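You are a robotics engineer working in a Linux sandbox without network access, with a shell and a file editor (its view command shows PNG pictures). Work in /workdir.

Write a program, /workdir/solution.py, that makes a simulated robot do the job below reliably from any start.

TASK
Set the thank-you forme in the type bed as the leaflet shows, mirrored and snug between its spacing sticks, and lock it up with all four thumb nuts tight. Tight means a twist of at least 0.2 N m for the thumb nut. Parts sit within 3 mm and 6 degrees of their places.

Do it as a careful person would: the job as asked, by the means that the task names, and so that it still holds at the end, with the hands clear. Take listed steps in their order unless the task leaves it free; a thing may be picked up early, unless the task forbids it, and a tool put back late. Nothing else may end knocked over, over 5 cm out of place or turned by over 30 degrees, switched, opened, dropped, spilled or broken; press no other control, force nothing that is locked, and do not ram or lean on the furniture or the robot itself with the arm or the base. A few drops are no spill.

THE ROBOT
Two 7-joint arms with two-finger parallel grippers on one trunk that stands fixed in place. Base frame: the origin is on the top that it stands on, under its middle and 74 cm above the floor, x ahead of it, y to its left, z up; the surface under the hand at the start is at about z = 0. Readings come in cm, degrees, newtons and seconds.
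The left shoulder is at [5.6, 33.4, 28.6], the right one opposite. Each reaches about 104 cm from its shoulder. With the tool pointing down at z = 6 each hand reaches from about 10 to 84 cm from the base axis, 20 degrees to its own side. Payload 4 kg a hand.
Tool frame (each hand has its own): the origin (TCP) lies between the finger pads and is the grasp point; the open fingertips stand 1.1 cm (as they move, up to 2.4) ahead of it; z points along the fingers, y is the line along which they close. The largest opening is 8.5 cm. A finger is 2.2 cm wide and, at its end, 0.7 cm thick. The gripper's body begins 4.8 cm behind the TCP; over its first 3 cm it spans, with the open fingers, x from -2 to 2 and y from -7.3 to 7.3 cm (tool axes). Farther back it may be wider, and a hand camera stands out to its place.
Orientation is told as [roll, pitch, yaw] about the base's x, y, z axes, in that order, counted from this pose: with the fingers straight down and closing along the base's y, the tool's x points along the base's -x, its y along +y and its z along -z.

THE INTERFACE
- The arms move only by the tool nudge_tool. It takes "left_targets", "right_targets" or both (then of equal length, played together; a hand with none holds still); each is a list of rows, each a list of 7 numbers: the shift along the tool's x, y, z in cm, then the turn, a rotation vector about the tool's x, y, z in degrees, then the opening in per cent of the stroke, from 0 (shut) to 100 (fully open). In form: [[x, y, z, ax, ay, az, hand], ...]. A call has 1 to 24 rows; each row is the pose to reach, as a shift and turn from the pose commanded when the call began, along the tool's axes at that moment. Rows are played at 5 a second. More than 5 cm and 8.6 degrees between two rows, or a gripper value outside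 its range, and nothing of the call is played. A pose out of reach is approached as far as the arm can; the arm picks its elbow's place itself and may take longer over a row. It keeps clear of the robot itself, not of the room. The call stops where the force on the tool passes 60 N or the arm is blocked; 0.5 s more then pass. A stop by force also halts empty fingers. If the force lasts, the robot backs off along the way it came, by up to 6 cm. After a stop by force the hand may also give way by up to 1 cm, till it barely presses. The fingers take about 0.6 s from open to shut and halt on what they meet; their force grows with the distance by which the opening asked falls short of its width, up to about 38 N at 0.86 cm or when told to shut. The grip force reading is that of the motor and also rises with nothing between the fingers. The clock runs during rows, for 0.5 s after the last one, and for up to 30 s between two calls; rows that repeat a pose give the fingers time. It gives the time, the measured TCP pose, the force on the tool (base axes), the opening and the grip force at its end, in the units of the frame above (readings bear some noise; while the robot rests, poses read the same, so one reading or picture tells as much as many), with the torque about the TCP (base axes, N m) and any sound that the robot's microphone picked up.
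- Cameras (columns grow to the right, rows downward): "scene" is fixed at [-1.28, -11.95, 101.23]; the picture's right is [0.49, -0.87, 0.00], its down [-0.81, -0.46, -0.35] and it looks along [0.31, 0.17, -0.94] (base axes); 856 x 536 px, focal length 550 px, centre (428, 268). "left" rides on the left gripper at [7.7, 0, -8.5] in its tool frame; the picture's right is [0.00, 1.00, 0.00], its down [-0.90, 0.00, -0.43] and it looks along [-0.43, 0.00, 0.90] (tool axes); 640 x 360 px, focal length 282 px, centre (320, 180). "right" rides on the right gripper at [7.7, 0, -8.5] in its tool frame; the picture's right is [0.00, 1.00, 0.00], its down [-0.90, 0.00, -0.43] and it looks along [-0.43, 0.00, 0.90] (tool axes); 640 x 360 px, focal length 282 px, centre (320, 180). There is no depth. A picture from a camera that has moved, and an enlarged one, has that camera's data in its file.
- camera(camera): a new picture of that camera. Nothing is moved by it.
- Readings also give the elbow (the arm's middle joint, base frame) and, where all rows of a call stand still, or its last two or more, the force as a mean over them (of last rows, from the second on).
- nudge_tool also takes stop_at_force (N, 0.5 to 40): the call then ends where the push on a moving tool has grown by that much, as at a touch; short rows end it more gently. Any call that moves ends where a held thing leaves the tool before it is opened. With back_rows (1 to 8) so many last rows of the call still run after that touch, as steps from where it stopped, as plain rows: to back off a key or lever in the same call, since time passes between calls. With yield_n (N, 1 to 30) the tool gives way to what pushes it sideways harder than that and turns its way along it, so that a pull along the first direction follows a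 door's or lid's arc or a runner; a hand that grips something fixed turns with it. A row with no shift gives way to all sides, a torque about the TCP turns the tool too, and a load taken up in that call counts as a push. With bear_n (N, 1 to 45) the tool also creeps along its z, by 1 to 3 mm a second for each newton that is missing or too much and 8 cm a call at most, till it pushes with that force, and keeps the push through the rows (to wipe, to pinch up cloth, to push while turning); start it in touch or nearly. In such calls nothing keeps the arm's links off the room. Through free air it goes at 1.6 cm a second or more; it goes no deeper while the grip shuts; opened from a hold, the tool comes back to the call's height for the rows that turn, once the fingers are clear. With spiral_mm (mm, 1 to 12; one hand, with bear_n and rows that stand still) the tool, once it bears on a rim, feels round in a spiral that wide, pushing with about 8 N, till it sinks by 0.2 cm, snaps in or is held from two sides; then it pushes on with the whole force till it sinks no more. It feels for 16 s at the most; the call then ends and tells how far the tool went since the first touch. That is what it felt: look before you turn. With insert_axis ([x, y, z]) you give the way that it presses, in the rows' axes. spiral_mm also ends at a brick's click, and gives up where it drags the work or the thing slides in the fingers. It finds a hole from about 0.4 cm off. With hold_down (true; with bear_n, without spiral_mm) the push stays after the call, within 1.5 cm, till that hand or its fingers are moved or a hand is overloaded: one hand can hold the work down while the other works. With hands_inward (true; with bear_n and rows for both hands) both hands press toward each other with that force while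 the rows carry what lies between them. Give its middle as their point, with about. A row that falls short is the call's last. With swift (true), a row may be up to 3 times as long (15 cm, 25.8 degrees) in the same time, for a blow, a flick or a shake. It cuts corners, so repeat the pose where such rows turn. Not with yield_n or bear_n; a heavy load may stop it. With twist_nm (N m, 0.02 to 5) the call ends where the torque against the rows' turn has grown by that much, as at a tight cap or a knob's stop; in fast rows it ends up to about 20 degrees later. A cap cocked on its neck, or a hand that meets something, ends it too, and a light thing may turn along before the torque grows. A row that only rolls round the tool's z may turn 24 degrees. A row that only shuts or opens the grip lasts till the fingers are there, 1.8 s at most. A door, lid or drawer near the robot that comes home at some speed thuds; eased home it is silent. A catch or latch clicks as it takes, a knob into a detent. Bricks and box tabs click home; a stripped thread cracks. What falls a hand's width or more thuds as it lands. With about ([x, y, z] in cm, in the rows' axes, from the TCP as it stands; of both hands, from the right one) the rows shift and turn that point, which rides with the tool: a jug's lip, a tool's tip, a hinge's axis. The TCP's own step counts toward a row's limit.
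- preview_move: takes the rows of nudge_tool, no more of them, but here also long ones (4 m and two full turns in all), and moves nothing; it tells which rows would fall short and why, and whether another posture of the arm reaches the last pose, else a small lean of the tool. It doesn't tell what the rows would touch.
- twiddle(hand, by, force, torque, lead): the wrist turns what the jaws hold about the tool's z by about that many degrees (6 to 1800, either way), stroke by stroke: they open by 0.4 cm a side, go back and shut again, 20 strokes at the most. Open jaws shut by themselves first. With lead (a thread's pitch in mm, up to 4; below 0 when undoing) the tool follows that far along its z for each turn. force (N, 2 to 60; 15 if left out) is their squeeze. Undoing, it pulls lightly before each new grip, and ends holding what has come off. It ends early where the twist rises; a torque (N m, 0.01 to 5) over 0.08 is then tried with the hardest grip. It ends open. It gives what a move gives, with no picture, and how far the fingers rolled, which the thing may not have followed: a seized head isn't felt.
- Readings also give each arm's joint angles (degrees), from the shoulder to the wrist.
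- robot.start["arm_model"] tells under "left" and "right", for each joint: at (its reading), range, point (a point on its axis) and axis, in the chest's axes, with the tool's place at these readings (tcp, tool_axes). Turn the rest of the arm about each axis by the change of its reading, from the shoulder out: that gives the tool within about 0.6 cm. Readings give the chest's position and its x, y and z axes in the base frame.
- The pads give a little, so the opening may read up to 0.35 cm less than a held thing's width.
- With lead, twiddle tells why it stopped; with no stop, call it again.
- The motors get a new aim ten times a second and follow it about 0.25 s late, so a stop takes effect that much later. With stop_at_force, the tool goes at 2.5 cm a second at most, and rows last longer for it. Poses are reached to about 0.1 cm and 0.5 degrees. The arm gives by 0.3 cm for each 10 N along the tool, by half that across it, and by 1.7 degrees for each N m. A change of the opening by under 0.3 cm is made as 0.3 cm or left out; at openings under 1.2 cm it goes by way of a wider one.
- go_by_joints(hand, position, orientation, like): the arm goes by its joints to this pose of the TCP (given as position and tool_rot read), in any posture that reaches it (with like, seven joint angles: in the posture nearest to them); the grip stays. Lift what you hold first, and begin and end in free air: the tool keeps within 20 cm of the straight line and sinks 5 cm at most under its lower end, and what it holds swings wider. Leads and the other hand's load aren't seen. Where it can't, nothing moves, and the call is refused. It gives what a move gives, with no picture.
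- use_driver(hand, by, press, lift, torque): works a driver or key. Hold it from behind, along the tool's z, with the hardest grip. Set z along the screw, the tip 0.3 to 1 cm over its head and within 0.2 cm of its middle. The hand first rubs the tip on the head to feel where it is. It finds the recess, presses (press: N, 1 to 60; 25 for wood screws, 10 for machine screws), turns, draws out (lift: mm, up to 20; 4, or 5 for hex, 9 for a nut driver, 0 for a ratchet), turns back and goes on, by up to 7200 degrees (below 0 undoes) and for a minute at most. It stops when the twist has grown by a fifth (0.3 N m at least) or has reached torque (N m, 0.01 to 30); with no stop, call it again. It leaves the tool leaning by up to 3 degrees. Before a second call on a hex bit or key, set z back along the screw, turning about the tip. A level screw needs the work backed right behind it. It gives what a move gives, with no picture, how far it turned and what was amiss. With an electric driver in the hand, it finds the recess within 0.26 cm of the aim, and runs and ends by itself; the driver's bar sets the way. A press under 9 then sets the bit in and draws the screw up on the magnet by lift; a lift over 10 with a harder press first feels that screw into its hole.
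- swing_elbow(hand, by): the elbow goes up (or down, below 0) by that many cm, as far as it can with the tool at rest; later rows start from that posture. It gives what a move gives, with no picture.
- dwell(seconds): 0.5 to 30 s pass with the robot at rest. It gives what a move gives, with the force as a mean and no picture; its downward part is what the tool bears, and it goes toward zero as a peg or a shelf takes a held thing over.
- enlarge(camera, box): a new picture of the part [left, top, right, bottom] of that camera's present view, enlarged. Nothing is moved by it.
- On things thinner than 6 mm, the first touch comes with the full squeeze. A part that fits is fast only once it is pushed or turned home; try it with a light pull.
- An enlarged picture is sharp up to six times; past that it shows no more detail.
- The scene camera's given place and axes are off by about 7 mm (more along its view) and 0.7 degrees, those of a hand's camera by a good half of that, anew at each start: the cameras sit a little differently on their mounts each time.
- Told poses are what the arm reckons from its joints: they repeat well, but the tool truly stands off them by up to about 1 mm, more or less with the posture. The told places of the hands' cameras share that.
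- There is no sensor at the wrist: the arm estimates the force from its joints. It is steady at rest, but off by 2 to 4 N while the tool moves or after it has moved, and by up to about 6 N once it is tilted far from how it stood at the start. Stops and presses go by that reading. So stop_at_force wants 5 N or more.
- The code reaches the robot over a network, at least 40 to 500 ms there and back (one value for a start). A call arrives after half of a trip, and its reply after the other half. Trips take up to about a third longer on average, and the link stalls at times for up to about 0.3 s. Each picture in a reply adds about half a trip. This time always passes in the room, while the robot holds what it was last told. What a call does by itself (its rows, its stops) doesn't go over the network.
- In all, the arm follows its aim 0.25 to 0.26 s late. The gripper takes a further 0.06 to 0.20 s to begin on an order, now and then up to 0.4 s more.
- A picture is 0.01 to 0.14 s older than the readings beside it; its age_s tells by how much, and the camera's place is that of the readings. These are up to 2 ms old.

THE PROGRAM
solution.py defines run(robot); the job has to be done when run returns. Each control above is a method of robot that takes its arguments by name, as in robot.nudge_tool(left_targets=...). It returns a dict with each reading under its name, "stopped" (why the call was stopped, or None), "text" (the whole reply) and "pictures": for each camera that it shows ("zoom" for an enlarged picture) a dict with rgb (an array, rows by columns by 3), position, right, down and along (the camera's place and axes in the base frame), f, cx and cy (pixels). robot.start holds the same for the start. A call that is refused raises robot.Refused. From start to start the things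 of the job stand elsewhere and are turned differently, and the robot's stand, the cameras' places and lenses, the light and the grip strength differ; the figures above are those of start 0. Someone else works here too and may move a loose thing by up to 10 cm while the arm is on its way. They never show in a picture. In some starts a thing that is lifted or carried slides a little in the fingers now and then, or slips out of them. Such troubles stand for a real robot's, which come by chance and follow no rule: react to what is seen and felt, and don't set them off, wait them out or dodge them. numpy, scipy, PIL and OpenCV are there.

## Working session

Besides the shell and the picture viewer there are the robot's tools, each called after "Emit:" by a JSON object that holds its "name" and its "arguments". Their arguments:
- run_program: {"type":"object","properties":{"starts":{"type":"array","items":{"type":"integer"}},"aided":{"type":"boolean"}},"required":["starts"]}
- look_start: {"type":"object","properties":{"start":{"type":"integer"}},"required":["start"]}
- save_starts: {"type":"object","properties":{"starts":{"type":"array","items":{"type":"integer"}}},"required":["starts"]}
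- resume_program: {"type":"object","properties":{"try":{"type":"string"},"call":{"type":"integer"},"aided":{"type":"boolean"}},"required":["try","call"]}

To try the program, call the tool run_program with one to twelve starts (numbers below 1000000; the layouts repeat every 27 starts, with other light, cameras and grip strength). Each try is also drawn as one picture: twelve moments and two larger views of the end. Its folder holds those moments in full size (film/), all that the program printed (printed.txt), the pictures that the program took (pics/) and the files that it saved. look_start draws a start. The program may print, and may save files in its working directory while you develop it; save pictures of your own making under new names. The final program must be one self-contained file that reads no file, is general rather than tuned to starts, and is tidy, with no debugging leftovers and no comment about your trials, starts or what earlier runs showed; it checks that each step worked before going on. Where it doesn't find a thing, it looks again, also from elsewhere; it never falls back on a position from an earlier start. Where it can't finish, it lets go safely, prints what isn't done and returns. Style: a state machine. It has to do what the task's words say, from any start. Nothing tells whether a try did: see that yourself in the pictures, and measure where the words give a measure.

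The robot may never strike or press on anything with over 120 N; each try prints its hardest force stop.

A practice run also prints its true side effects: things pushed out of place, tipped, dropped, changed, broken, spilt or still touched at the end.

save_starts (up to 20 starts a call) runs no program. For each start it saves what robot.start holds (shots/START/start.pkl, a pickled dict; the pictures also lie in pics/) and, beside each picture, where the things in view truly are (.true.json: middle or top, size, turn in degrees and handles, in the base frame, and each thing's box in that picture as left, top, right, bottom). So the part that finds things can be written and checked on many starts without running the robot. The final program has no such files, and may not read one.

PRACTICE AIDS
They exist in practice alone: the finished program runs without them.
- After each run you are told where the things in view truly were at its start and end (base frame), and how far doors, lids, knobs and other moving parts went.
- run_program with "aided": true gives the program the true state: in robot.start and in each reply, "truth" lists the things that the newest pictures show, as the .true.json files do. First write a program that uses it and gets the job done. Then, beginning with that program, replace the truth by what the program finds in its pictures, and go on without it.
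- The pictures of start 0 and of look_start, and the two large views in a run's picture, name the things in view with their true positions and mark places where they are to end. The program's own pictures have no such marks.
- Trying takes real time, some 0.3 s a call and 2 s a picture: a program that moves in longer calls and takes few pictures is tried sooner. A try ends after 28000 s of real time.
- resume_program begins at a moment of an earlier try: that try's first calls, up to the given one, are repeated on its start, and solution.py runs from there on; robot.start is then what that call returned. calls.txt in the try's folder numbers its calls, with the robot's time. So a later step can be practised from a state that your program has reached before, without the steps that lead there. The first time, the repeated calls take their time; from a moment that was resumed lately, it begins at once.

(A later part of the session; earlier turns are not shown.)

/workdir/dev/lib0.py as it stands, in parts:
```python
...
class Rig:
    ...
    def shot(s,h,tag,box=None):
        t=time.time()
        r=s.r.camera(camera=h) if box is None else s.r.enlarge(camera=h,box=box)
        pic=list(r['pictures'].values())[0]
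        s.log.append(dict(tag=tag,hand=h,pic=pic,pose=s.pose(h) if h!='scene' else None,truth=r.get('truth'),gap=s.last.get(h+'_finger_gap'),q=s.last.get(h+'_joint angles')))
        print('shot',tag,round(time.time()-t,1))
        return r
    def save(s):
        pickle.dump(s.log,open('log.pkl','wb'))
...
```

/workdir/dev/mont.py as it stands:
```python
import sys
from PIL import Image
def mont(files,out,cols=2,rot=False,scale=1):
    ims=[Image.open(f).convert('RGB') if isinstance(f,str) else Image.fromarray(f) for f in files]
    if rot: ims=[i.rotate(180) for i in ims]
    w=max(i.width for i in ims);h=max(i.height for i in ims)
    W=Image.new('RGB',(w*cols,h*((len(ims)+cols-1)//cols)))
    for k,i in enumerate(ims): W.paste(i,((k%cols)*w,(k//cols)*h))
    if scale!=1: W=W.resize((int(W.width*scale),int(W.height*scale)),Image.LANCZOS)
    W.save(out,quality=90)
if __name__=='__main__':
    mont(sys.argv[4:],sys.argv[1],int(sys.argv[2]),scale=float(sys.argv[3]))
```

Emit:
{"name": "run_program", "arguments": {"starts": [0], "aided": true}}

```text
start 0: the program ran to its end; ended at 190 s after 178 calls; force stops 0; side effects: none; picture: runs/004_start0/film.png
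truly, at the start (base frame, cm): spacing stick middle [21.5, -13.6, 0.7], turned -115.0 degrees; letter t type middle [33.3, 30.8, 1.7], turned -89.0 degrees; letter h type middle [40.1, 42.9, 1.7], turned 91.0 degrees; letter a type middle [26.4, 24.7, 1.7], turned -86.0 degrees; letter n type middle [26.2, 36.7, 1.7], turned -89.0 degrees; letter k type middle [40.4, 24.9, 1.7], turned 89.0 degrees; spacing stick middle [29.7, -19.1, 0.7], turned -78.0 degrees; heart ornament middle [33.1, 42.8, 1.7], turned -93.0 degrees; letter y type middle [40.2, 36.9, 1.7], turned -89.0 degrees; letter o type middle [26.3, 30.7, 1.7], turned -87.0 degrees; letter u type middle [33.4, 24.8, 1.7], turned 91.0 degrees; heart ornament middle [26.1, 42.7, 1.7], turned 95.0 degrees; spacing stick middle [39.3, -14.9, 0.7], turned -105.0 degrees; lock bar middle [50.0, -9.5, 0.7], turned 177.0 degrees; lock bar middle [50.8, -23.0, 0.7], turned 60.0 degrees; thumb nut middle [21.1, -22.9, 0.8], turned -74.0 degrees
truly, at the end (base frame, cm): spacing stick middle [21.5, -13.6, 0.7], turned -115.0 degrees; letter t type middle [33.3, 30.8, 1.7], turned -89.0 degrees; letter h type middle [40.1, 42.9, 1.7], turned 91.0 degrees; letter a type middle [26.4, 24.7, 1.7], turned -86.0 degrees; letter n type middle [26.2, 36.7, 1.7], turned -89.0 degrees; letter k type middle [40.4, 24.9, 1.7], turned 89.0 degrees; spacing stick middle [29.7, -19.1, 0.7], turned -78.0 degrees; heart ornament middle [33.1, 42.8, 1.7], turned -93.0 degrees; letter y type middle [40.2, 36.9, 1.7], turned -89.0 degrees; letter o type middle [26.3, 30.7, 1.7], turned -87.0 degrees; letter u type middle [33.4, 24.8, 1.7], turned 91.0 degrees; heart ornament middle [26.1, 42.7, 1.7], turned 95.0 degrees; spacing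 stick middle [39.3, -14.9, 0.7], turned -105.0 degrees; lock bar middle [50.0, -9.5, 0.7], turned 177.0 degrees; lock bar middle [50.8, -23.0, 0.7], turned 60.0 degrees; thumb nut middle [21.1, -22.9, 0.8], turned -74.0 degrees
6
shot bed 0.4
shot bedz 0.4
right go [38.5   4.49 15.97] -> [24.63, -21.73, 9.97] [10.6, -16.1, 118.9] F [-2.0, 0.4, 1.3] gap 8.5 [-16.6, 106.4, -134.7, 132.9, 57.4, 116.9, 175.5] None t 169.7 0.5
right go [38.5   4.49 15.97] -> [24.6, -21.65, 9.95] [10.0, -16.1, 119.5] F [-1.5, -0.4, 2.4] gap 8.5 [-15.9, 106.6, -135.6, 133.3, 57.3, 117.5, 175.1] None t 170.6 0.4
shot bed 0.4
shot bedz 0.4
right go [38.14  5.36 15.97] -> [25.83, -18.57, 10.72] [8.8, -14.3, 121.2] F [-1.1, -1.7, 1.3] gap 8.5 [-10.5, 103.9, -133.7, 130.0, 60.7, 117.3, 175.2] None t 172.0 0.5
right go [38.14  5.36 15.97] -> [26.47, -16.95, 11.07] [7.8, -13.3, 121.9] F [-1.4, -1.1, 1.1] gap 8.5 [-7.9, 102.5, -132.8, 128.5, 62.7, 117.2, 175.3] None t 172.9 0.4
shot bed 0.4
shot bedz 0.4
right go [38.5   5.51 15.97] -> [38.44, 5.59, 16.0] [0.2, 0.4, 90.3] F [-2.1, 0.4, 1.4] gap 8.5 [14.9, 76.5, -102.7, 85.3, 76.9, 103.8, 167.0] None t 175.3 0.9
right go [38.5   5.51 15.97] -> [38.57, 5.53, 16.02] [-0.2, -0.6, 89.8] F [-1.5, 0.2, 0.9] gap 8.5 [14.2, 76.5, -103.0, 86.4, 77.2, 103.0, 166.2] None t 176.2 0.4
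shot bed 0.4
shot bedz 0.5
right go [38.86  5.36 15.97] -> [38.78, 5.39, 15.93] [0.0, 0.3, 45.0] F [1.0, -0.2, 1.7] gap 8.5 [13.1, 70.6, -94.4, 85.4, 70.6, 95.8, 124.7] None t 178.7 0.9
right go [38.86  5.36 15.97] -> [38.92, 5.29, 15.93] [-0.2, -0.3, 45.1] F [0.7, -0.7, 1.0] gap 8.5 [12.9, 70.4, -94.3, 86.0, 71.0, 95.5, 124.6] None t 179.6 0.4
shot bed 0.4
shot bedz 0.4
right go [39.01  5.   15.97] -> [38.98, 5.03, 16.02] [-0.1, 0.0, -0.2] F [1.2, -0.1, 0.3] gap 8.5 [12.3, 66.7, -89.4, 85.8, 66.7, 91.2, 81.5] None t 182.2 0.9
right go [39.01  5.   15.97] -> [39.01, 4.93, 15.9] [-0.1, 0.1, -0.1] F [0.5, 0.3, 1.1] gap 8.5 [12.2, 66.9, -89.4, 86.0, 66.8, 91.2, 81.7] None t 183.0 0.4
shot bed 0.4
shot bedz 0.4
right go [44.1   5.   16.26] -> [44.08, 5.07, 16.22] [0.5, 20.3, 0.6] F [-0.9, -1.3, 0.6] gap 8.5 [13.5, 74.9, -90.3, 58.0, 57.2, 103.5, 104.3] None t 184.9 0.6
right go [44.1   5.   16.26] -> [44.14, 5.02, 16.35] [-0.1, 19.8, -0.1] F [-0.8, -2.1, 0.9] gap 8.5 [13.7, 75.1, -91.1, 58.0, 58.3, 104.1, 103.2] None t 185.8 0.4
shot bed 0.5
shot bedz 0.4
right go [29.55  5.   15.63] -> [29.46, 4.95, 15.62] [-0.3, -25.3, 0.0] F [0.5, -0.8, 1.0] gap 8.5 [29.5, 54.6, -80.1, 110.1, 77.0, 88.2, 45.5] None t 188.2 1.2
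right go [29.55  5.   15.63] -> [29.56, 5.04, 15.63] [0.2, -24.9, -0.2] F [-0.1, 0.1, 1.2] gap 8.5 [28.9, 54.7, -80.5, 110.1, 77.0, 87.8, 45.8] None t 189.1 0.4
shot bed 0.8
shot bedz 0.5
```

```bash
cd /workdir; grep ' go ' runs/004_start0/printed.txt | awk 'NR%2==1' | sed -e 's/F \[[^]]*\] gap 8.5//' -e 's/go \[[^]]*\] ->//' -e 's/None.*//' | tr -d ' ' | head -56; python3 -c "
import sys,pickle; sys.path.insert(0,'/workdir/dev')
from mont import mont
L=pickle.load(open('runs/004_start0/log.pkl','rb'))
print([(i,l['tag'][:8]) for i,l in enumerate(L) if i>20 and i<60])
mont([l['pic']['rgb'][:,120:520] for l in L[22:42]],'v/a.jpg',4,scale=0.8)
"
```

```text
right[35.01,-35.03,25.02][0.0,0.0,0.0][-66.1,7.7,-67.3,114.6,8.0,62.6,175.2]
left[38.95,5.0,15.95][-0.1,-0.1,0.0][1.6,42.2,-63.4,100.7,41.8,64.3,101.3]
left[44.12,4.97,16.28][0.1,20.0,0.0][2.2,57.5,-62.9,73.5,32.5,87.1,119.3]
left[38.85,5.27,16.05][0.0,0.0,45.1][6.7,36.0,-51.4,101.2,32.5,59.0,64.6]
left[38.52,5.53,15.94][0.1,0.0,89.7][13.3,31.3,-39.3,102.3,23.6,55.0,28.0]
left[38.09,5.43,15.89][0.1,0.1,135.1][21.5,27.9,-26.8,103.3,15.4,52.3,-10.3]
left[37.97,5.04,16.03][-0.1,0.2,179.8][29.4,26.5,-16.5,103.0,9.5,51.8,-50.0]
left[38.21,4.68,15.95][-0.1,0.0,-134.9][37.9,26.0,-4.5,102.5,2.5,51.7,-88.6]
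left[38.59,4.51,15.94][0.0,-0.1,-90.3][46.0,26.1,7.2,102.3,-4.1,51.8,-126.7]
left[42.32,4.98,24.93][-0.1,-0.1,-179.7][29.0,24.1,-12.6,87.5,5.5,69.2,-42.8]
left[44.88,3.81,18.56][20.2,-0.2,90.0][13.3,47.7,-36.1,68.8,12.4,85.7,44.3]
left[29.59,4.99,15.63][0.0,-24.8,0.2][31.3,23.1,-48.3,126.8,59.9,49.4,57.8]
left[26.96,5.99,9.83][-0.3,-30.1,0.2][56.1,28.9,-29.1,136.4,77.5,44.6,28.0]
left[26.99,-1.07,9.77][0.2,-29.8,0.0][58.5,34.2,-30.1,123.6,70.1,49.9,37.3]
left[38.02,7.79,9.8][-0.4,-30.0,89.9][42.1,45.6,-16.2,90.1,29.2,74.3,18.7]
left[44.82,7.71,9.81][0.1,-29.7,90.1][38.0,50.1,-14.9,79.3,30.4,78.5,26.4]
left[40.94,30.86,8.81][0.1,0.2,0.4][-32.0,36.6,-50.2,120.7,42.7,42.6,133.3]
left[47.71,42.98,8.8][-0.6,-0.1,0.0][-46.3,44.3,-50.8,106.2,43.3,51.0,154.5]
left[34.21,24.73,8.85][0.0,-0.1,0.0][-21.7,31.0,-50.8,130.8,42.6,36.1,118.7]
left[33.9,36.6,8.88][0.0,-0.1,0.0][-47.4,30.8,-53.4,132.9,44.5,36.0,139.9]
left[48.09,25.04,8.77][-0.1,0.0,0.1][-21.0,43.5,-49.0,106.4,42.4,50.3,130.8]
left[40.77,42.81,8.85][0.1,0.0,0.0][-52.0,38.5,-52.3,118.8,44.6,44.8,151.7]
left[47.96,36.85,8.8][-0.1,0.1,0.1][-37.9,43.5,-50.5,107.6,43.4,50.5,145.5]
left[33.92,30.79,8.74][0.2,-0.4,0.0][-34.4,30.3,-52.0,133.4,44.5,34.9,127.8]
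left[41.19,24.76,8.77][0.1,0.7,0.0][-21.9,38.0,-50.3,118.2,42.3,44.5,125.0]
left[33.96,42.67,8.87][-0.1,-0.2,0.0][-58.9,32.5,-53.7,130.5,44.9,37.7,151.8]
left[40.8,36.91,8.81][0.4,0.0,0.0][-42.2,36.9,-51.2,120.9,43.9,43.1,142.3]
left[48.02,30.8,8.76][0.3,0.1,0.0][-28.8,43.0,-49.2,107.7,42.7,50.1,137.7]
left[36.02,43.01,10.66][-0.3,-19.9,0.0][-62.2,20.8,-42.6,143.2,64.7,6.4,140.2]
left[40.06,38.78,10.49][-0.1,-19.8,90.4][17.4,25.7,12.8,123.6,24.6,35.9,63.3]
left[44.21,42.91,10.63][0.2,-19.7,179.8][4.2,40.9,25.6,94.3,-11.3,67.5,24.7]
left[40.05,47.02,10.64][-0.1,-20.0,-89.7][-7.8,37.0,41.6,110.3,-42.0,64.6,-17.3]
left[34.92,34.99,25.03][0.0,0.6,179.5][23.5,0.5,28.3,117.4,-0.3,61.7,5.4]
right[20.67,-13.6,10.24][0.0,0.0,-0.1][13.2,21.7,-49.2,138.1,32.5,31.5,91.1]
right[21.48,-14.5,10.18][-0.2,0.0,90.1][-3.0,35.7,-74.4,138.3,53.2,44.7,158.6]
right[28.71,-19.08,10.2][0.1,-0.2,0.4][-9.1,25.5,-51.9,134.5,36.7,34.5,109.0]
right[29.69,-19.98,10.19][0.2,0.1,89.8][-24.5,50.8,-85.4,133.2,61.3,61.5,170.1]
right[38.37,-14.88,10.28][0.0,-0.1,0.1][-11.4,41.8,-61.0,116.2,47.9,51.7,103.7]
right[39.22,-15.75,10.21][-0.1,0.0,90.0][-19.1,67.6,-91.1,115.4,69.2,81.5,175.1]
right[49.15,-9.6,10.22][0.1,0.1,0.1][-8.3,61.9,-73.9,92.5,61.3,74.6,103.9]
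right[49.66,-10.51,10.21][-0.6,0.3,81.6][-4.8,93.8,-116.9,93.0,93.4,117.4,175.2]
right[49.88,-22.95,10.21][-0.3,0.3,0.0][-27.6,76.2,-95.1,100.6,75.3,92.8,106.1]
right[50.58,-23.82,10.25][-0.4,0.1,71.9][-22.8,93.9,-117.0,100.4,89.4,117.3,175.2]
right[22.35,-22.85,10.56][0.0,0.6,4.7][-28.3,38.2,-86.7,145.1,55.0,48.2,83.4]
right[22.12,-23.12,10.7][0.1,1.0,39.6][-28.3,37.8,-86.9,145.1,54.0,48.6,118.9]
right[24.55,-22.83,9.57][11.2,-16.8,116.7][-19.2,107.8,-135.4,133.5,56.7,117.4,175.4]
right[24.74,-21.87,9.86][10.6,-16.1,118.4][-17.0,106.6,-134.8,132.9,57.5,117.1,175.5]
right[24.6,-21.65,9.95][10.0,-16.1,119.5][-15.9,106.6,-135.6,133.3,57.3,117.5,175.1]
right[26.47,-16.95,11.07][7.8,-13.3,121.9][-7.9,102.5,-132.8,128.5,62.7,117.2,175.3]
right[38.57,5.53,16.02][-0.2,-0.6,89.8][14.2,76.5,-103.0,86.4,77.2,103.0,166.2]
right[38.92,5.29,15.93][-0.2,-0.3,45.1][12.9,70.4,-94.3,86.0,71.0,95.5,124.6]
right[39.01,4.93,15.9][-0.1,0.1,-0.1][12.2,66.9,-89.4,86.0,66.8,91.2,81.7]
right[44.14,5.02,16.35][-0.1,19.8,-0.1][13.7,75.1,-91.1,58.0,58.3,104.1,103.2]
right[29.56,5.04,15.63][0.2,-24.9,-0.2][28.9,54.7,-80.5,110.1,77.0,87.8,45.8]
[(21, 'bedz'), (22, 'stud'), (23, 'stud'), (24, 'stud'), (25, 'stud'), (26, 'letter t'), (27, 'letter h'), (28, 'letter a'), (29, 'letter n'), (30, 'letter k'), (31, 'heart or'), (32, 'letter y'), (33, 'letter o'), (34, 'letter u'), (35, 'heart or'), (36, 'e'), (37, 'r'), (38, 'hside'), (39, 'hside'), (40, 'hside'), (41, 'hside'), (42, 'spacing '), (43, 'spacing '), (44, 'spacing '), (45, 'spacing '), (46, 'spacing '), (47, 'spacing '), (48, 'lock bar'), (49, 'lock bar'), (50, 'lock bar'), (51, 'lock bar'), (52, 'thumb nu'), (53, 'thumb nu'), (54, 'nutside'), (55, 'bed'), (56, 'bedz'), (57, 'bed'), (58, 'bedz'), (59, 'bed')]
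```

View /workdir/v/a.jpg

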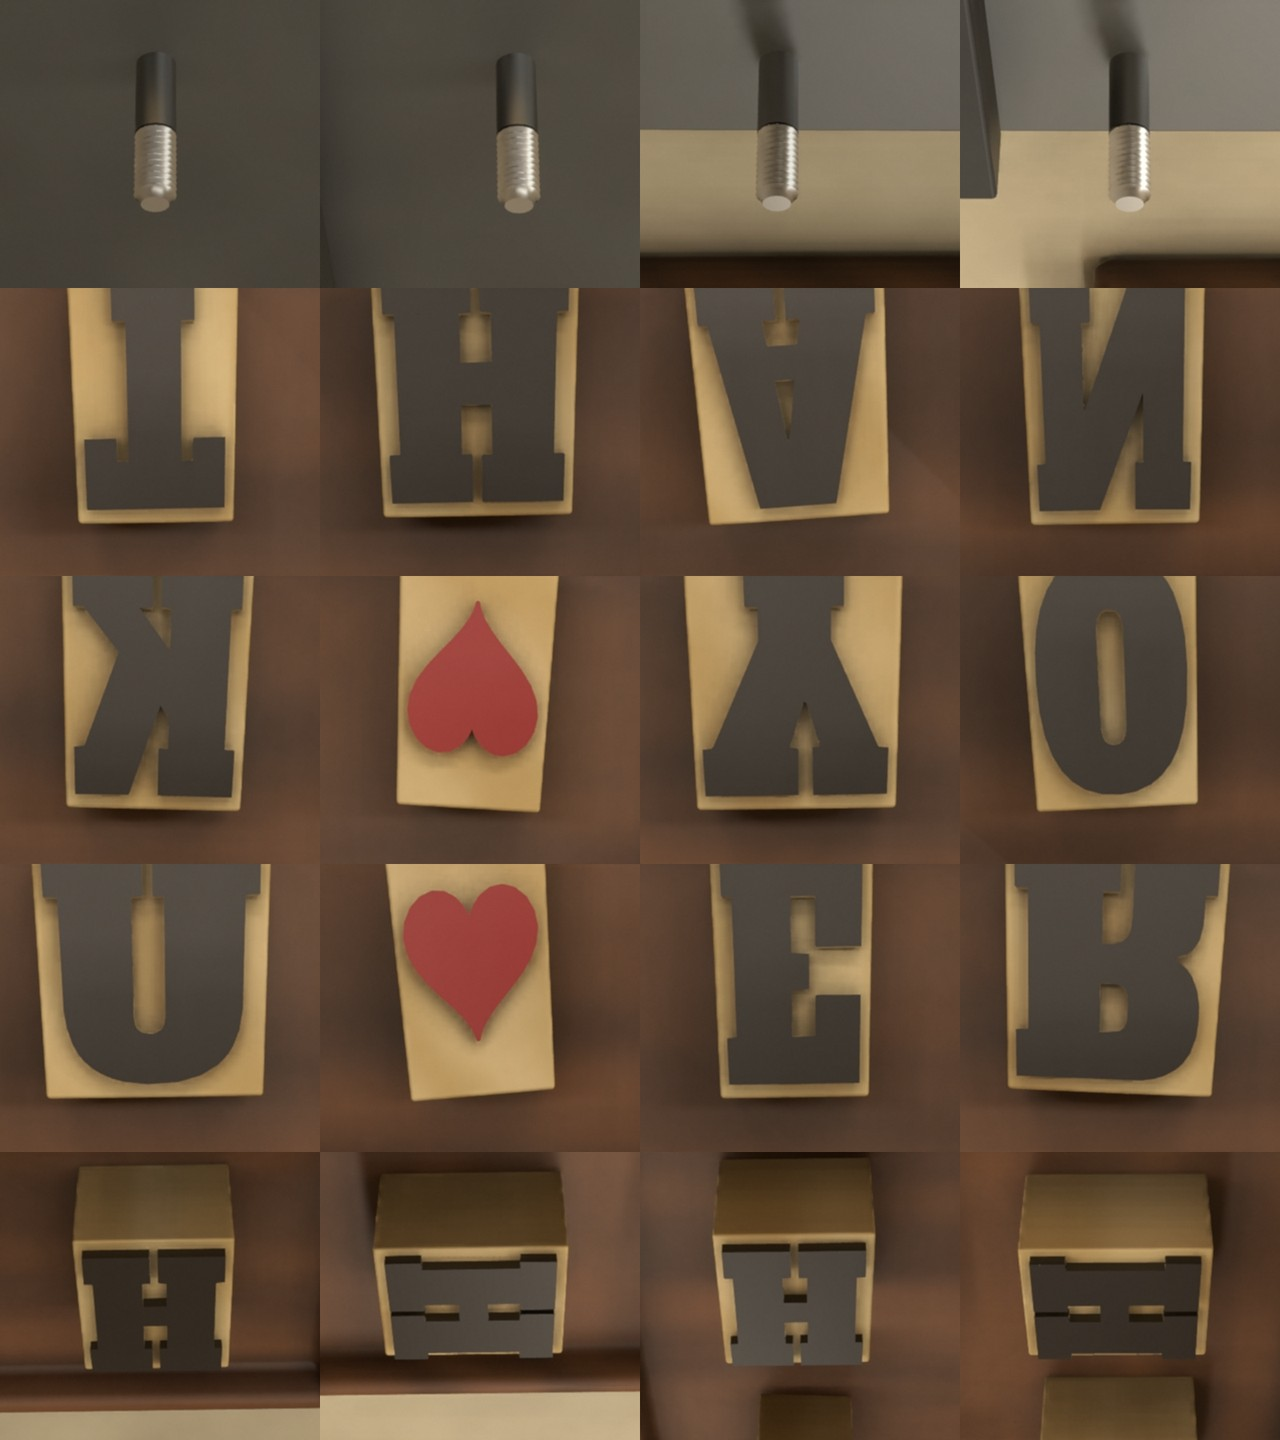

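```bash
cd /workdir; cat > dev/meas.py <<'E'
import numpy as np, cv2, pickle, sys
from scipy.spatial.transform import Rotation as Rot
from scipy.optimize import least_squares
from scipy.ndimage import map_coordinates, gaussian_filter1d
sys.path.insert(0,'/workdir/dev')
from mont import mont
class Cam:
    def __init__(s,pic,c=np.zeros(6)):
        A=np.array([pic['right'],pic['down'],pic['along']]).T
        s.p=np.array(pic['position'])+A@c[:3]; s.A=A@Rot.from_rotvec(np.radians(c[3:6])).as_matrix()
        s.f=pic['f']; s.c=np.array([pic['cx'],pic['cy']])-.5; s.rgb=pic['rgb']
    def px(s,P):
        q=(np.asarray(P)-s.p)@s.A; return s.c+s.f*q[...,:2]/q[...,2:]
    def at(s,uv,z):
        d=np.concatenate([(np.asarray(uv,float)-s.c)/s.f,np.ones(np.shape(uv)[:-1]+(1,))],-1)@s.A.T
        return s.p+d*((z-s.p[2])/d[...,2:])
def Rz(a): return Rot.from_euler('z',a,degrees=True).as_matrix()
def search(cam,P,T,k):
    u=cam.px(P); t=cam.px(P+.01*T)-u; t/=np.linalg.norm(t,axis=1,keepdims=True); n=t[:,::-1]*[1,-1]
    s=np.arange(-k-3,k+3.01,.5)
    g=u[:,None,None]+n[:,None,None]*s[None,:,None,None]+t[:,None,None]*np.arange(-2,3)[None,None,:,None]
    pr=np.stack([map_coordinates(cam.rgb[...,c].astype(float),[g[...,1],g[...,0]],order=1).mean(2) for c in range(3)],-1)
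    d=np.linalg.norm(gaussian_filter1d(pr,1.5,axis=1,order=1),axis=2)
    i=np.argmax((d*np.exp(-.5*(s/k)**2))[:,5:-5],1)+5; r=np.arange(len(i))
    a,b,c=d[r,i-1],d[r,i],d[r,i+1]
    off=s[i]+.5*np.clip(.5*(a-c)/(a-2*b+c-1e-9),-1,1)
    ok=(b>1.0)&(u[:,0]>k+5)&(u[:,0]<635-k)&(u[:,1]>k+5)&(u[:,1]<355-k)
    q=(P-cam.p)@cam.A; q=q[:,:2]/q[:,2:]*281.7
    ok&=~((q[:,1]>36)&(abs(q[:,0])>90))
    return u+n*off[:,None],n,ok
E
cat > dev/m1.py <<'E'
from meas import *
L=pickle.load(open('/workdir/runs/004_start0/log.pkl','rb'))
V=[l for l in L if l['tag'].startswith('bed') and l['pose'][0][1]>0]
# x: pose3, dims: U,V,F(fence w),zp,zf ; cal left6, right6
def edges(d):
    U,W,F,zp,zf=d
    up=(0,0,1)
    E=[((U,0,zp),(U,W,zp),up,(1,0,0)),((U,0,0),(U,W,0),(0,0,-1),(1,0,0)),((0,W,zp),(U,W,zp),up,(0,1,0)),((0,W,0),(U,W,0),(0,0,-1),(0,1,0)),
       ((-F,-F,zf),(U,-F,zf),up,(0,-1,0)),((-F,-F,0),(U,-F,0),(0,0,-1),(0,-1,0)),((-F,-F,zf),(-F,W,zf),up,(-1,0,0)),((-F,-F,0),(-F,W,0),(0,0,-1),(-1,0,0)),
       ((0,0,zf),(U,0,zf),up,(0,0,-1)),((0,0,zf),(0,W,zf),up,(0,0,-1)),((0,0,zp),(U,0,zp),(0,1,0),(0,0,-1)),((0,0,zp),(0,W,zp),(1,0,0),(0,0,-1))]
    t=np.linspace(.04,.96,25)[:,None]
    return [np.concatenate(z) for z in zip(*[(np.array(a)*(1-t)+np.array(b)*t,0*t+np.subtract(b,a)/18,0*t+n1,0*t+n2) for a,b,n1,n2 in E])]
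c=Cam(pickle.load(open('/workdir/runs/003_start0/log.pkl','rb'))[7]['pic'])
print(c.at([[444,73],[181,72]],.8),c.at([[153,74],[174,73],[415,262],[415,274]],2.4))
x=np.r_[46.6,-3.4,90,18.6,16,1.4,.8,2.4,np.zeros(12),np.zeros(3*(len(V)//2))]
def cam(x,i):
    l=V[i]; c=Cam(l['pic'],x[8:14] if l['hand']=='left' else x[14:20]); c.p=c.p+x[20+3*(i//2):23+3*(i//2)]; return c
for k in (14,10,6,4,3,2,2):
    obs=[]
    P,T,n1,n2=edges(x[3:8]); R=Rz(x[2]); Pw=P@R.T+[x[0],x[1],0]
    for i in range(len(V)):
        c=cam(x,i); e=c.p-Pw
        vis=((e*(n1@R.T)).sum(1)>0)!=((e*(n2@R.T)).sum(1)>0)
        if k>8: vis[200:]=False
        u,n,ok=search(c,Pw,T@R.T,k); ok&=vis; obs.append((ok,u[ok],n[ok]))
    x0=x.copy()
    def res(x):
        Pw=edges(x[3:8])[0]@Rz(x[2]).T+[x[0],x[1],0]
        return np.concatenate([((cam(x,i).px(Pw[ok])-u)*n).sum(1) for i,(ok,u,n) in enumerate(obs)]+[x[20:]*10]*4+[(x-x0)*(3 if k>8 else .1)])
    r=least_squares(res,x,loss='soft_l1' if k>4 else 'cauchy',f_scale=.4,max_nfev=15); x=r.x
    print(k,np.round(x[:20],3).tolist(),np.median(abs(r.fun)))
print(np.round(x[20:].reshape(-1,3),2).tolist())
np.save('/workdir/dev/cal0.npy',x[:20])
ims=[]
for i in (1,7,11,21):
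    im=V[i]['pic']['rgb'].copy()
    for u in cam(x,i).px(Pw[obs[i][0]]): cv2.circle(im,tuple(np.round(u).astype(int)),1,(0,255,0),-1)
    ims.append(im)
mont(ims+[L[i]['pic']['rgb'] for i in (49,52)],'/workdir/v/a.jpg')
E
cd dev; time python3 m1.py
```

```text
[[30.20931645 14.99910713  0.8       ]
 [30.12826372 -3.99093709  0.8       ]] [[30.1231091  -5.15635182  2.4       ]
 [30.06102878 -3.7279585   2.4       ]
 [46.33729847 14.76489285  2.4       ]
 [47.78847071 14.9749157   2.4       ]]
14 [46.627, -3.551, 89.953, 18.57, 16.054, 1.603, 0.864, 1.952, 0.1, 0.097, 0.456, -0.219, 0.107, -0.074, -0.008, 0.137, -0.27, -0.226, -0.05, 0.008] 0.17756327260967292
10 [46.6, -3.515, 90.034, 18.609, 16.107, 1.667, 0.392, 1.54, 0.177, -0.017, 0.804, -0.152, 0.008, -0.208, 0.117, -0.034, 0.017, -0.273, -0.248, -0.151] 0.15199708414932978
6 [46.701, -3.554, 90.187, 18.492, 16.041, 1.623, 1.026, 1.768, 0.043, 0.136, 0.592, -0.16, 0.286, -0.249, -0.057, 0.185, -0.164, -0.199, 0.07, -0.149] 0.44079022791599776
4 [46.715, -3.678, 89.913, 18.674, 16.154, 1.399, 0.346, 1.52, 0.114, -0.102, 1.078, -0.166, 0.118, -0.043, 0.132, -0.136, 0.295, -0.345, -0.274, -0.04] 0.15514399827553033
3 [46.695, -3.66, 89.915, 18.635, 16.116, 1.387, 0.321, 1.503, 0.107, -0.097, 1.164, -0.123, 0.13, -0.039, 0.14, -0.149, 0.379, -0.334, -0.286, -0.05] 0.12849997815614816
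2 [46.699, -3.658, 89.942, 18.634, 16.114, 1.386, 0.322, 1.505, 0.104, -0.096, 1.167, -0.119, 0.141, -0.06, 0.138, -0.148, 0.382, -0.331, -0.281, -0.073] 0.12369064148153489
2 [46.699, -3.658, 89.942, 18.634, 16.113, 1.386, 0.323, 1.506, 0.104, -0.095, 1.166, -0.119, 0.142, -0.061, 0.138, -0.148, 0.381, -0.332, -0.28, -0.074] 0.12361094631792396
[[-0.04, 0.01, 0.01], [0.24, -0.04, -0.07], [-0.01, 0.03, 0.05], [0.01, 0.02, -0.04], [0.15, -0.12, 0.26], [0.01, 0.03, 0.0], [-0.05, -0.03, 0.01], [0.0, -0.04, -0.0], [0.0, 0.01, -0.01], [0.29, -0.04, 0.02], [-0.41, 0.05, -0.04], [0.01, -0.01, -0.01], [-0.02, 0.02, 0.04], [0.01, 0.0, 0.03], [0.26, -0.01, -0.07], [-0.43, -0.0, -0.03]]
real	0m8.203s
user	0m12.964s
sys	0m0.388s
```

View /workdir/v/a.jpg

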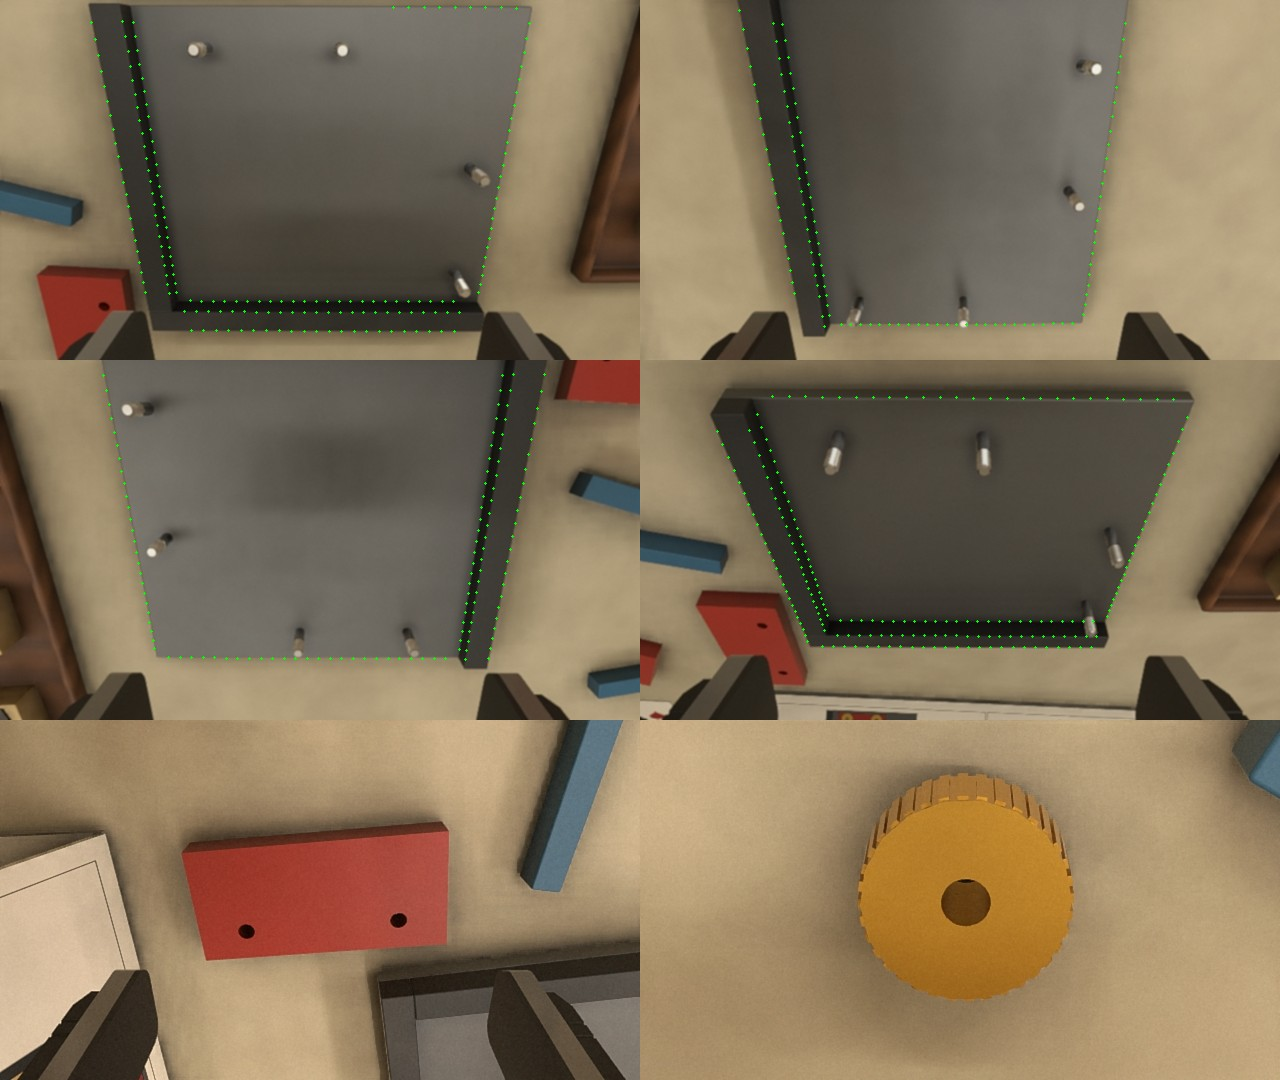

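```bash
cd /workdir/dev; sed -i 's/^x=np.r_\[46.6.*/x=np.r_[46.7,-3.66,89.94,18.63,16.11,1.39,1.0,2.2,.1,.2,.55,-.12,.14,-.06,.14,.15,-.25,-.33,-.28,-.07,np.zeros(3*(len(V)\/\/2))]/; s/for k in (14,10,6,4,3,2,2)/for k in (6,5,4,3,2,2)/' m1.py
cat >> m1.py <<'E'
R=Rz(x[2]);O=np.array([x[0],x[1],0])
def tri(cs,us):
    A=np.zeros((3,3));b=np.zeros(3)
    for c,u in zip(cs,us):
        d=c.at(u,0)-c.p; d/=np.linalg.norm(d); M=np.eye(3)-np.outer(d,d); A+=M;b+=M@c.p
    return (np.linalg.solve(A,b)-O)@R
S=[Cam(L[i]['pic'],x[8:14]) for i in range(22,26)]
f=lambda u,v,k:[(u-320*k)/.8+120,v/.8]
print(tri([cam(x,1),cam(x,7),cam(x,11),S[1]],[(194,49),(0,0),(413,291),f(519,205,1)][:1]+[(413,291),f(519,205,1)]) if 0 else tri([cam(x,1),cam(x,11),S[1]],[(194,49),(413,291),f(519,205,1)]))
print(tri([cam(x,1),cam(x,7),cam(x,11),S[0]],[(342,49.5),(439,205),(298,292),f(154,204,0)]))
print(tri([cam(x,1),cam(x,7),cam(x,11),S[2]],[(484,180),(323.5,322),(152,191.5),f(776,204,2)]))
print(tri([cam(x,1),cam(x,11),S[3]],[(465,292),(127.5,49.5),f(1129,204,3)]))
for i in range(48,52):
    c=Cam(L[i]['pic'],x[14:20]); im=c.rgb.astype(float); m=((im[...,0]>2*im[...,1])&(im[...,0]>85)).astype(np.uint8)
    m=cv2.medianBlur(m,3)
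    cs,h=cv2.findContours(m,cv2.RETR_CCOMP,cv2.CHAIN_APPROX_NONE)
    for k,hh in zip(cs,h[0]):
        if len(k)>25:
            w=c.at(k[:,0],1.3)[:,:2]; print(i,hh[3]>=0,np.round(np.hstack(cv2.minAreaRect(w.astype('f4'))),2))
E
python3 m1.py | tail -32
```

```text
 [30.12826372 -3.99093709  0.8       ]] [[30.1231091  -5.15635182  2.4       ]
 [30.06102878 -3.7279585   2.4       ]
 [46.33729847 14.76489285  2.4       ]
 [47.78847071 14.9749157   2.4       ]]
6 [46.666, -3.645, 89.842, 18.571, 16.074, 1.39, 1.019, 2.192, 0.115, 0.175, 0.594, -0.166, 0.085, 0.023, 0.141, 0.159, -0.183, -0.322, -0.311, 0.007] 0.15293939674449475
5 [46.667, -3.646, 89.845, 18.574, 16.077, 1.389, 1.007, 2.183, 0.104, 0.172, 0.601, -0.164, 0.106, 0.02, 0.141, 0.155, -0.176, -0.321, -0.31, 0.007] 0.14322328911461804
4 [46.677, -3.652, 89.886, 18.599, 16.089, 1.384, 0.994, 2.176, 0.101, 0.196, 0.598, -0.12, 0.119, -0.011, 0.14, 0.162, -0.193, -0.309, -0.303, -0.02] 0.12463174300251231
3 [46.678, -3.654, 89.882, 18.601, 16.088, 1.383, 0.997, 2.18, 0.104, 0.2, 0.597, -0.116, 0.114, -0.009, 0.143, 0.162, -0.196, -0.311, -0.309, -0.017] 0.122629720636652
2 [46.681, -3.651, 89.908, 18.598, 16.084, 1.382, 1.003, 2.187, 0.1, 0.201, 0.596, -0.115, 0.126, -0.03, 0.139, 0.16, -0.201, -0.318, -0.3, -0.04] 0.12111525556858205
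2 [46.681, -3.651, 89.908, 18.598, 16.083, 1.382, 1.005, 2.189, 0.1, 0.201, 0.595, -0.117, 0.126, -0.03, 0.139, 0.159, -0.203, -0.321, -0.3, -0.041] 0.12069603438124303
[[-0.04, 0.01, 0.0], [-0.0, -0.03, -0.03], [-0.02, 0.03, 0.04], [0.0, 0.01, -0.04], [0.01, 0.03, -0.0], [0.02, 0.02, -0.0], [-0.04, -0.03, 0.0], [0.01, -0.04, -0.01], [0.0, -0.0, -0.03], [0.04, -0.04, 0.05], [-0.12, 0.05, 0.01], [0.01, -0.02, -0.03], [-0.02, 0.01, 0.02], [0.0, -0.0, 0.01], [0.02, -0.01, -0.05], [-0.12, -0.0, 0.0]]
[ 3.33785906 14.25685974  3.35743038]
[ 9.68746925 14.27556554  3.39417711]
[16.80452664  8.49887318  3.3860404 ]
[16.82370456  2.10532077  3.41012706]
48 False [ 51.57 -20.87   5.88   5.79  59.46]
48 True [ 53.42 -20.9    0.73   0.68  31.63]
48 False [50.   -9.52  4.99 10.42 86.62]
48 True [53.28 -8.51  0.68  0.73 50.48]
48 True [46.89 -8.13  0.71  0.65  1.56]
49 False [50.06 -9.62  5.14 10.34 86.54]
49 True [53.31 -8.51  0.66  0.7  30.8 ]
49 True [46.9  -8.16  0.81  0.74 42.3 ]
50 False [ 50.68 -22.99  10.39   5.31  59.89]
50 True [ 53.45 -20.88   0.74   0.68  42.16]
50 True [ 50.23 -26.42   0.69   0.7   45.02]
50 False [ 50.42 -11.97  10.96   3.37  15.75]
51 False [ 47.09 -11.84   0.73   3.5   72.45]
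51 False [ 63.03 -23.95   1.54   1.53  37.21]
51 False [ 50.81 -23.1   10.42   5.    59.86]
51 True [ 53.46 -20.9    0.71   0.68  30.12]
51 True [ 50.24 -26.44   0.71   0.7   26.93]
```

```bash
cd /workdir/dev; cat > m2.py <<'E'
from meas import *
ims=[]
S=3.2
for s in range(20):
    d=pickle.load(open(f'/workdir/shots/{s}/start.pkl','rb'))
    c=Cam(d['pictures']['scene'])
    X,Y=np.meshgrid(np.arange(95,-25,-1/S),np.arange(80,-60,-1/S),indexing='ij')
    u=c.px(np.stack([X,Y,0*X],-1)).astype('f4')
    im=cv2.remap(c.rgb,u[...,0],u[...,1],cv2.INTER_AREA)
    for y in (33,-33):
        for r in (25,72): cv2.circle(im,(int((80-y)*S),int(89*S)),int(r*S),(0,255,0),1)
    cv2.putText(im,str(s),(5,20),0,.7,(255,255,0),2)
    ims.append(im)
    R=Rot.from_euler('xyz',d['left_tool_rot'],degrees=True).as_matrix()@np.diag([-1,1,-1]); c=Cam(d['pictures']['left'])
    if s<6: print(np.round((c.p-d['left_position'])@R,2),np.round(R.T@c.A[:,2],3))
mont(ims[:16],'/workdir/v/a.jpg',4)
def tri(a):
    A=np.zeros((3,3));b=np.zeros(3)
    for s,u in a:
        c=Cam(pickle.load(open(f'/workdir/shots/{s}/start.pkl','rb'))['pictures']['scene'])
        d=c.at(u,0)-c.p; d/=np.linalg.norm(d); M=np.eye(3)-np.outer(d,d); A+=M;b+=M@c.p
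    return np.linalg.solve(A,b).round(1)
print('ring',tri([(0,(342,473)),(1,(524,493)),(4,(580,352))]),'mast',tri([(0,(370,430)),(1,(531,455)),(4,(540,332))]),'tab',tri([(0,(393,385)),(4,(503,317))]))
print('leaflet',Cam(pickle.load(open(f'/workdir/shots/7/start.pkl','rb'))['pictures']['scene']).at([(262,386),(374,212)],0))
c=Cam(pickle.load(open(f'/workdir/shots/7/start.pkl','rb'))['pictures']['scene']); a,b=c.at([(262,386),(374,212)],0); e=(b-a)/np.linalg.norm(b-a); n=np.array([-e[1],e[0],0])
r=least_squares(lambda x:(c.px([a+n*x[0]+[0,0,x[1]],b+n*x[0]+[0,0,x[1]]])-[(125,280),(286,97)]).ravel(),[10,30]);print(r.x,r.fun)
E
python3 m2.py
```

```text
[ 7.6  -0.02 -8.45] [-0.43   0.     0.903]
[ 7.63 -0.02 -8.47] [-0.429  0.001  0.903]
[ 7.61 -0.01 -8.51] [-0.428 -0.003  0.904]
[ 7.6  -0.01 -8.47] [-0.431  0.     0.902]
[ 7.59 -0.02 -8.49] [-0.431  0.001  0.902]
[ 7.58 -0.03 -8.47] [-0.431 -0.     0.902]
ring [-7.7 -0.3 10.3] mast [-0.3 -0.3  9.5] tab [ 7.4 -0.3  8. ]
leaflet [[84.43812754 34.28765969  0.        ]
 [52.03823128  7.33752283  0.        ]]
[15.48484003 25.29096445] [ 0.11726372  0.69659707 -0.31873559 -0.5608326 ]
```

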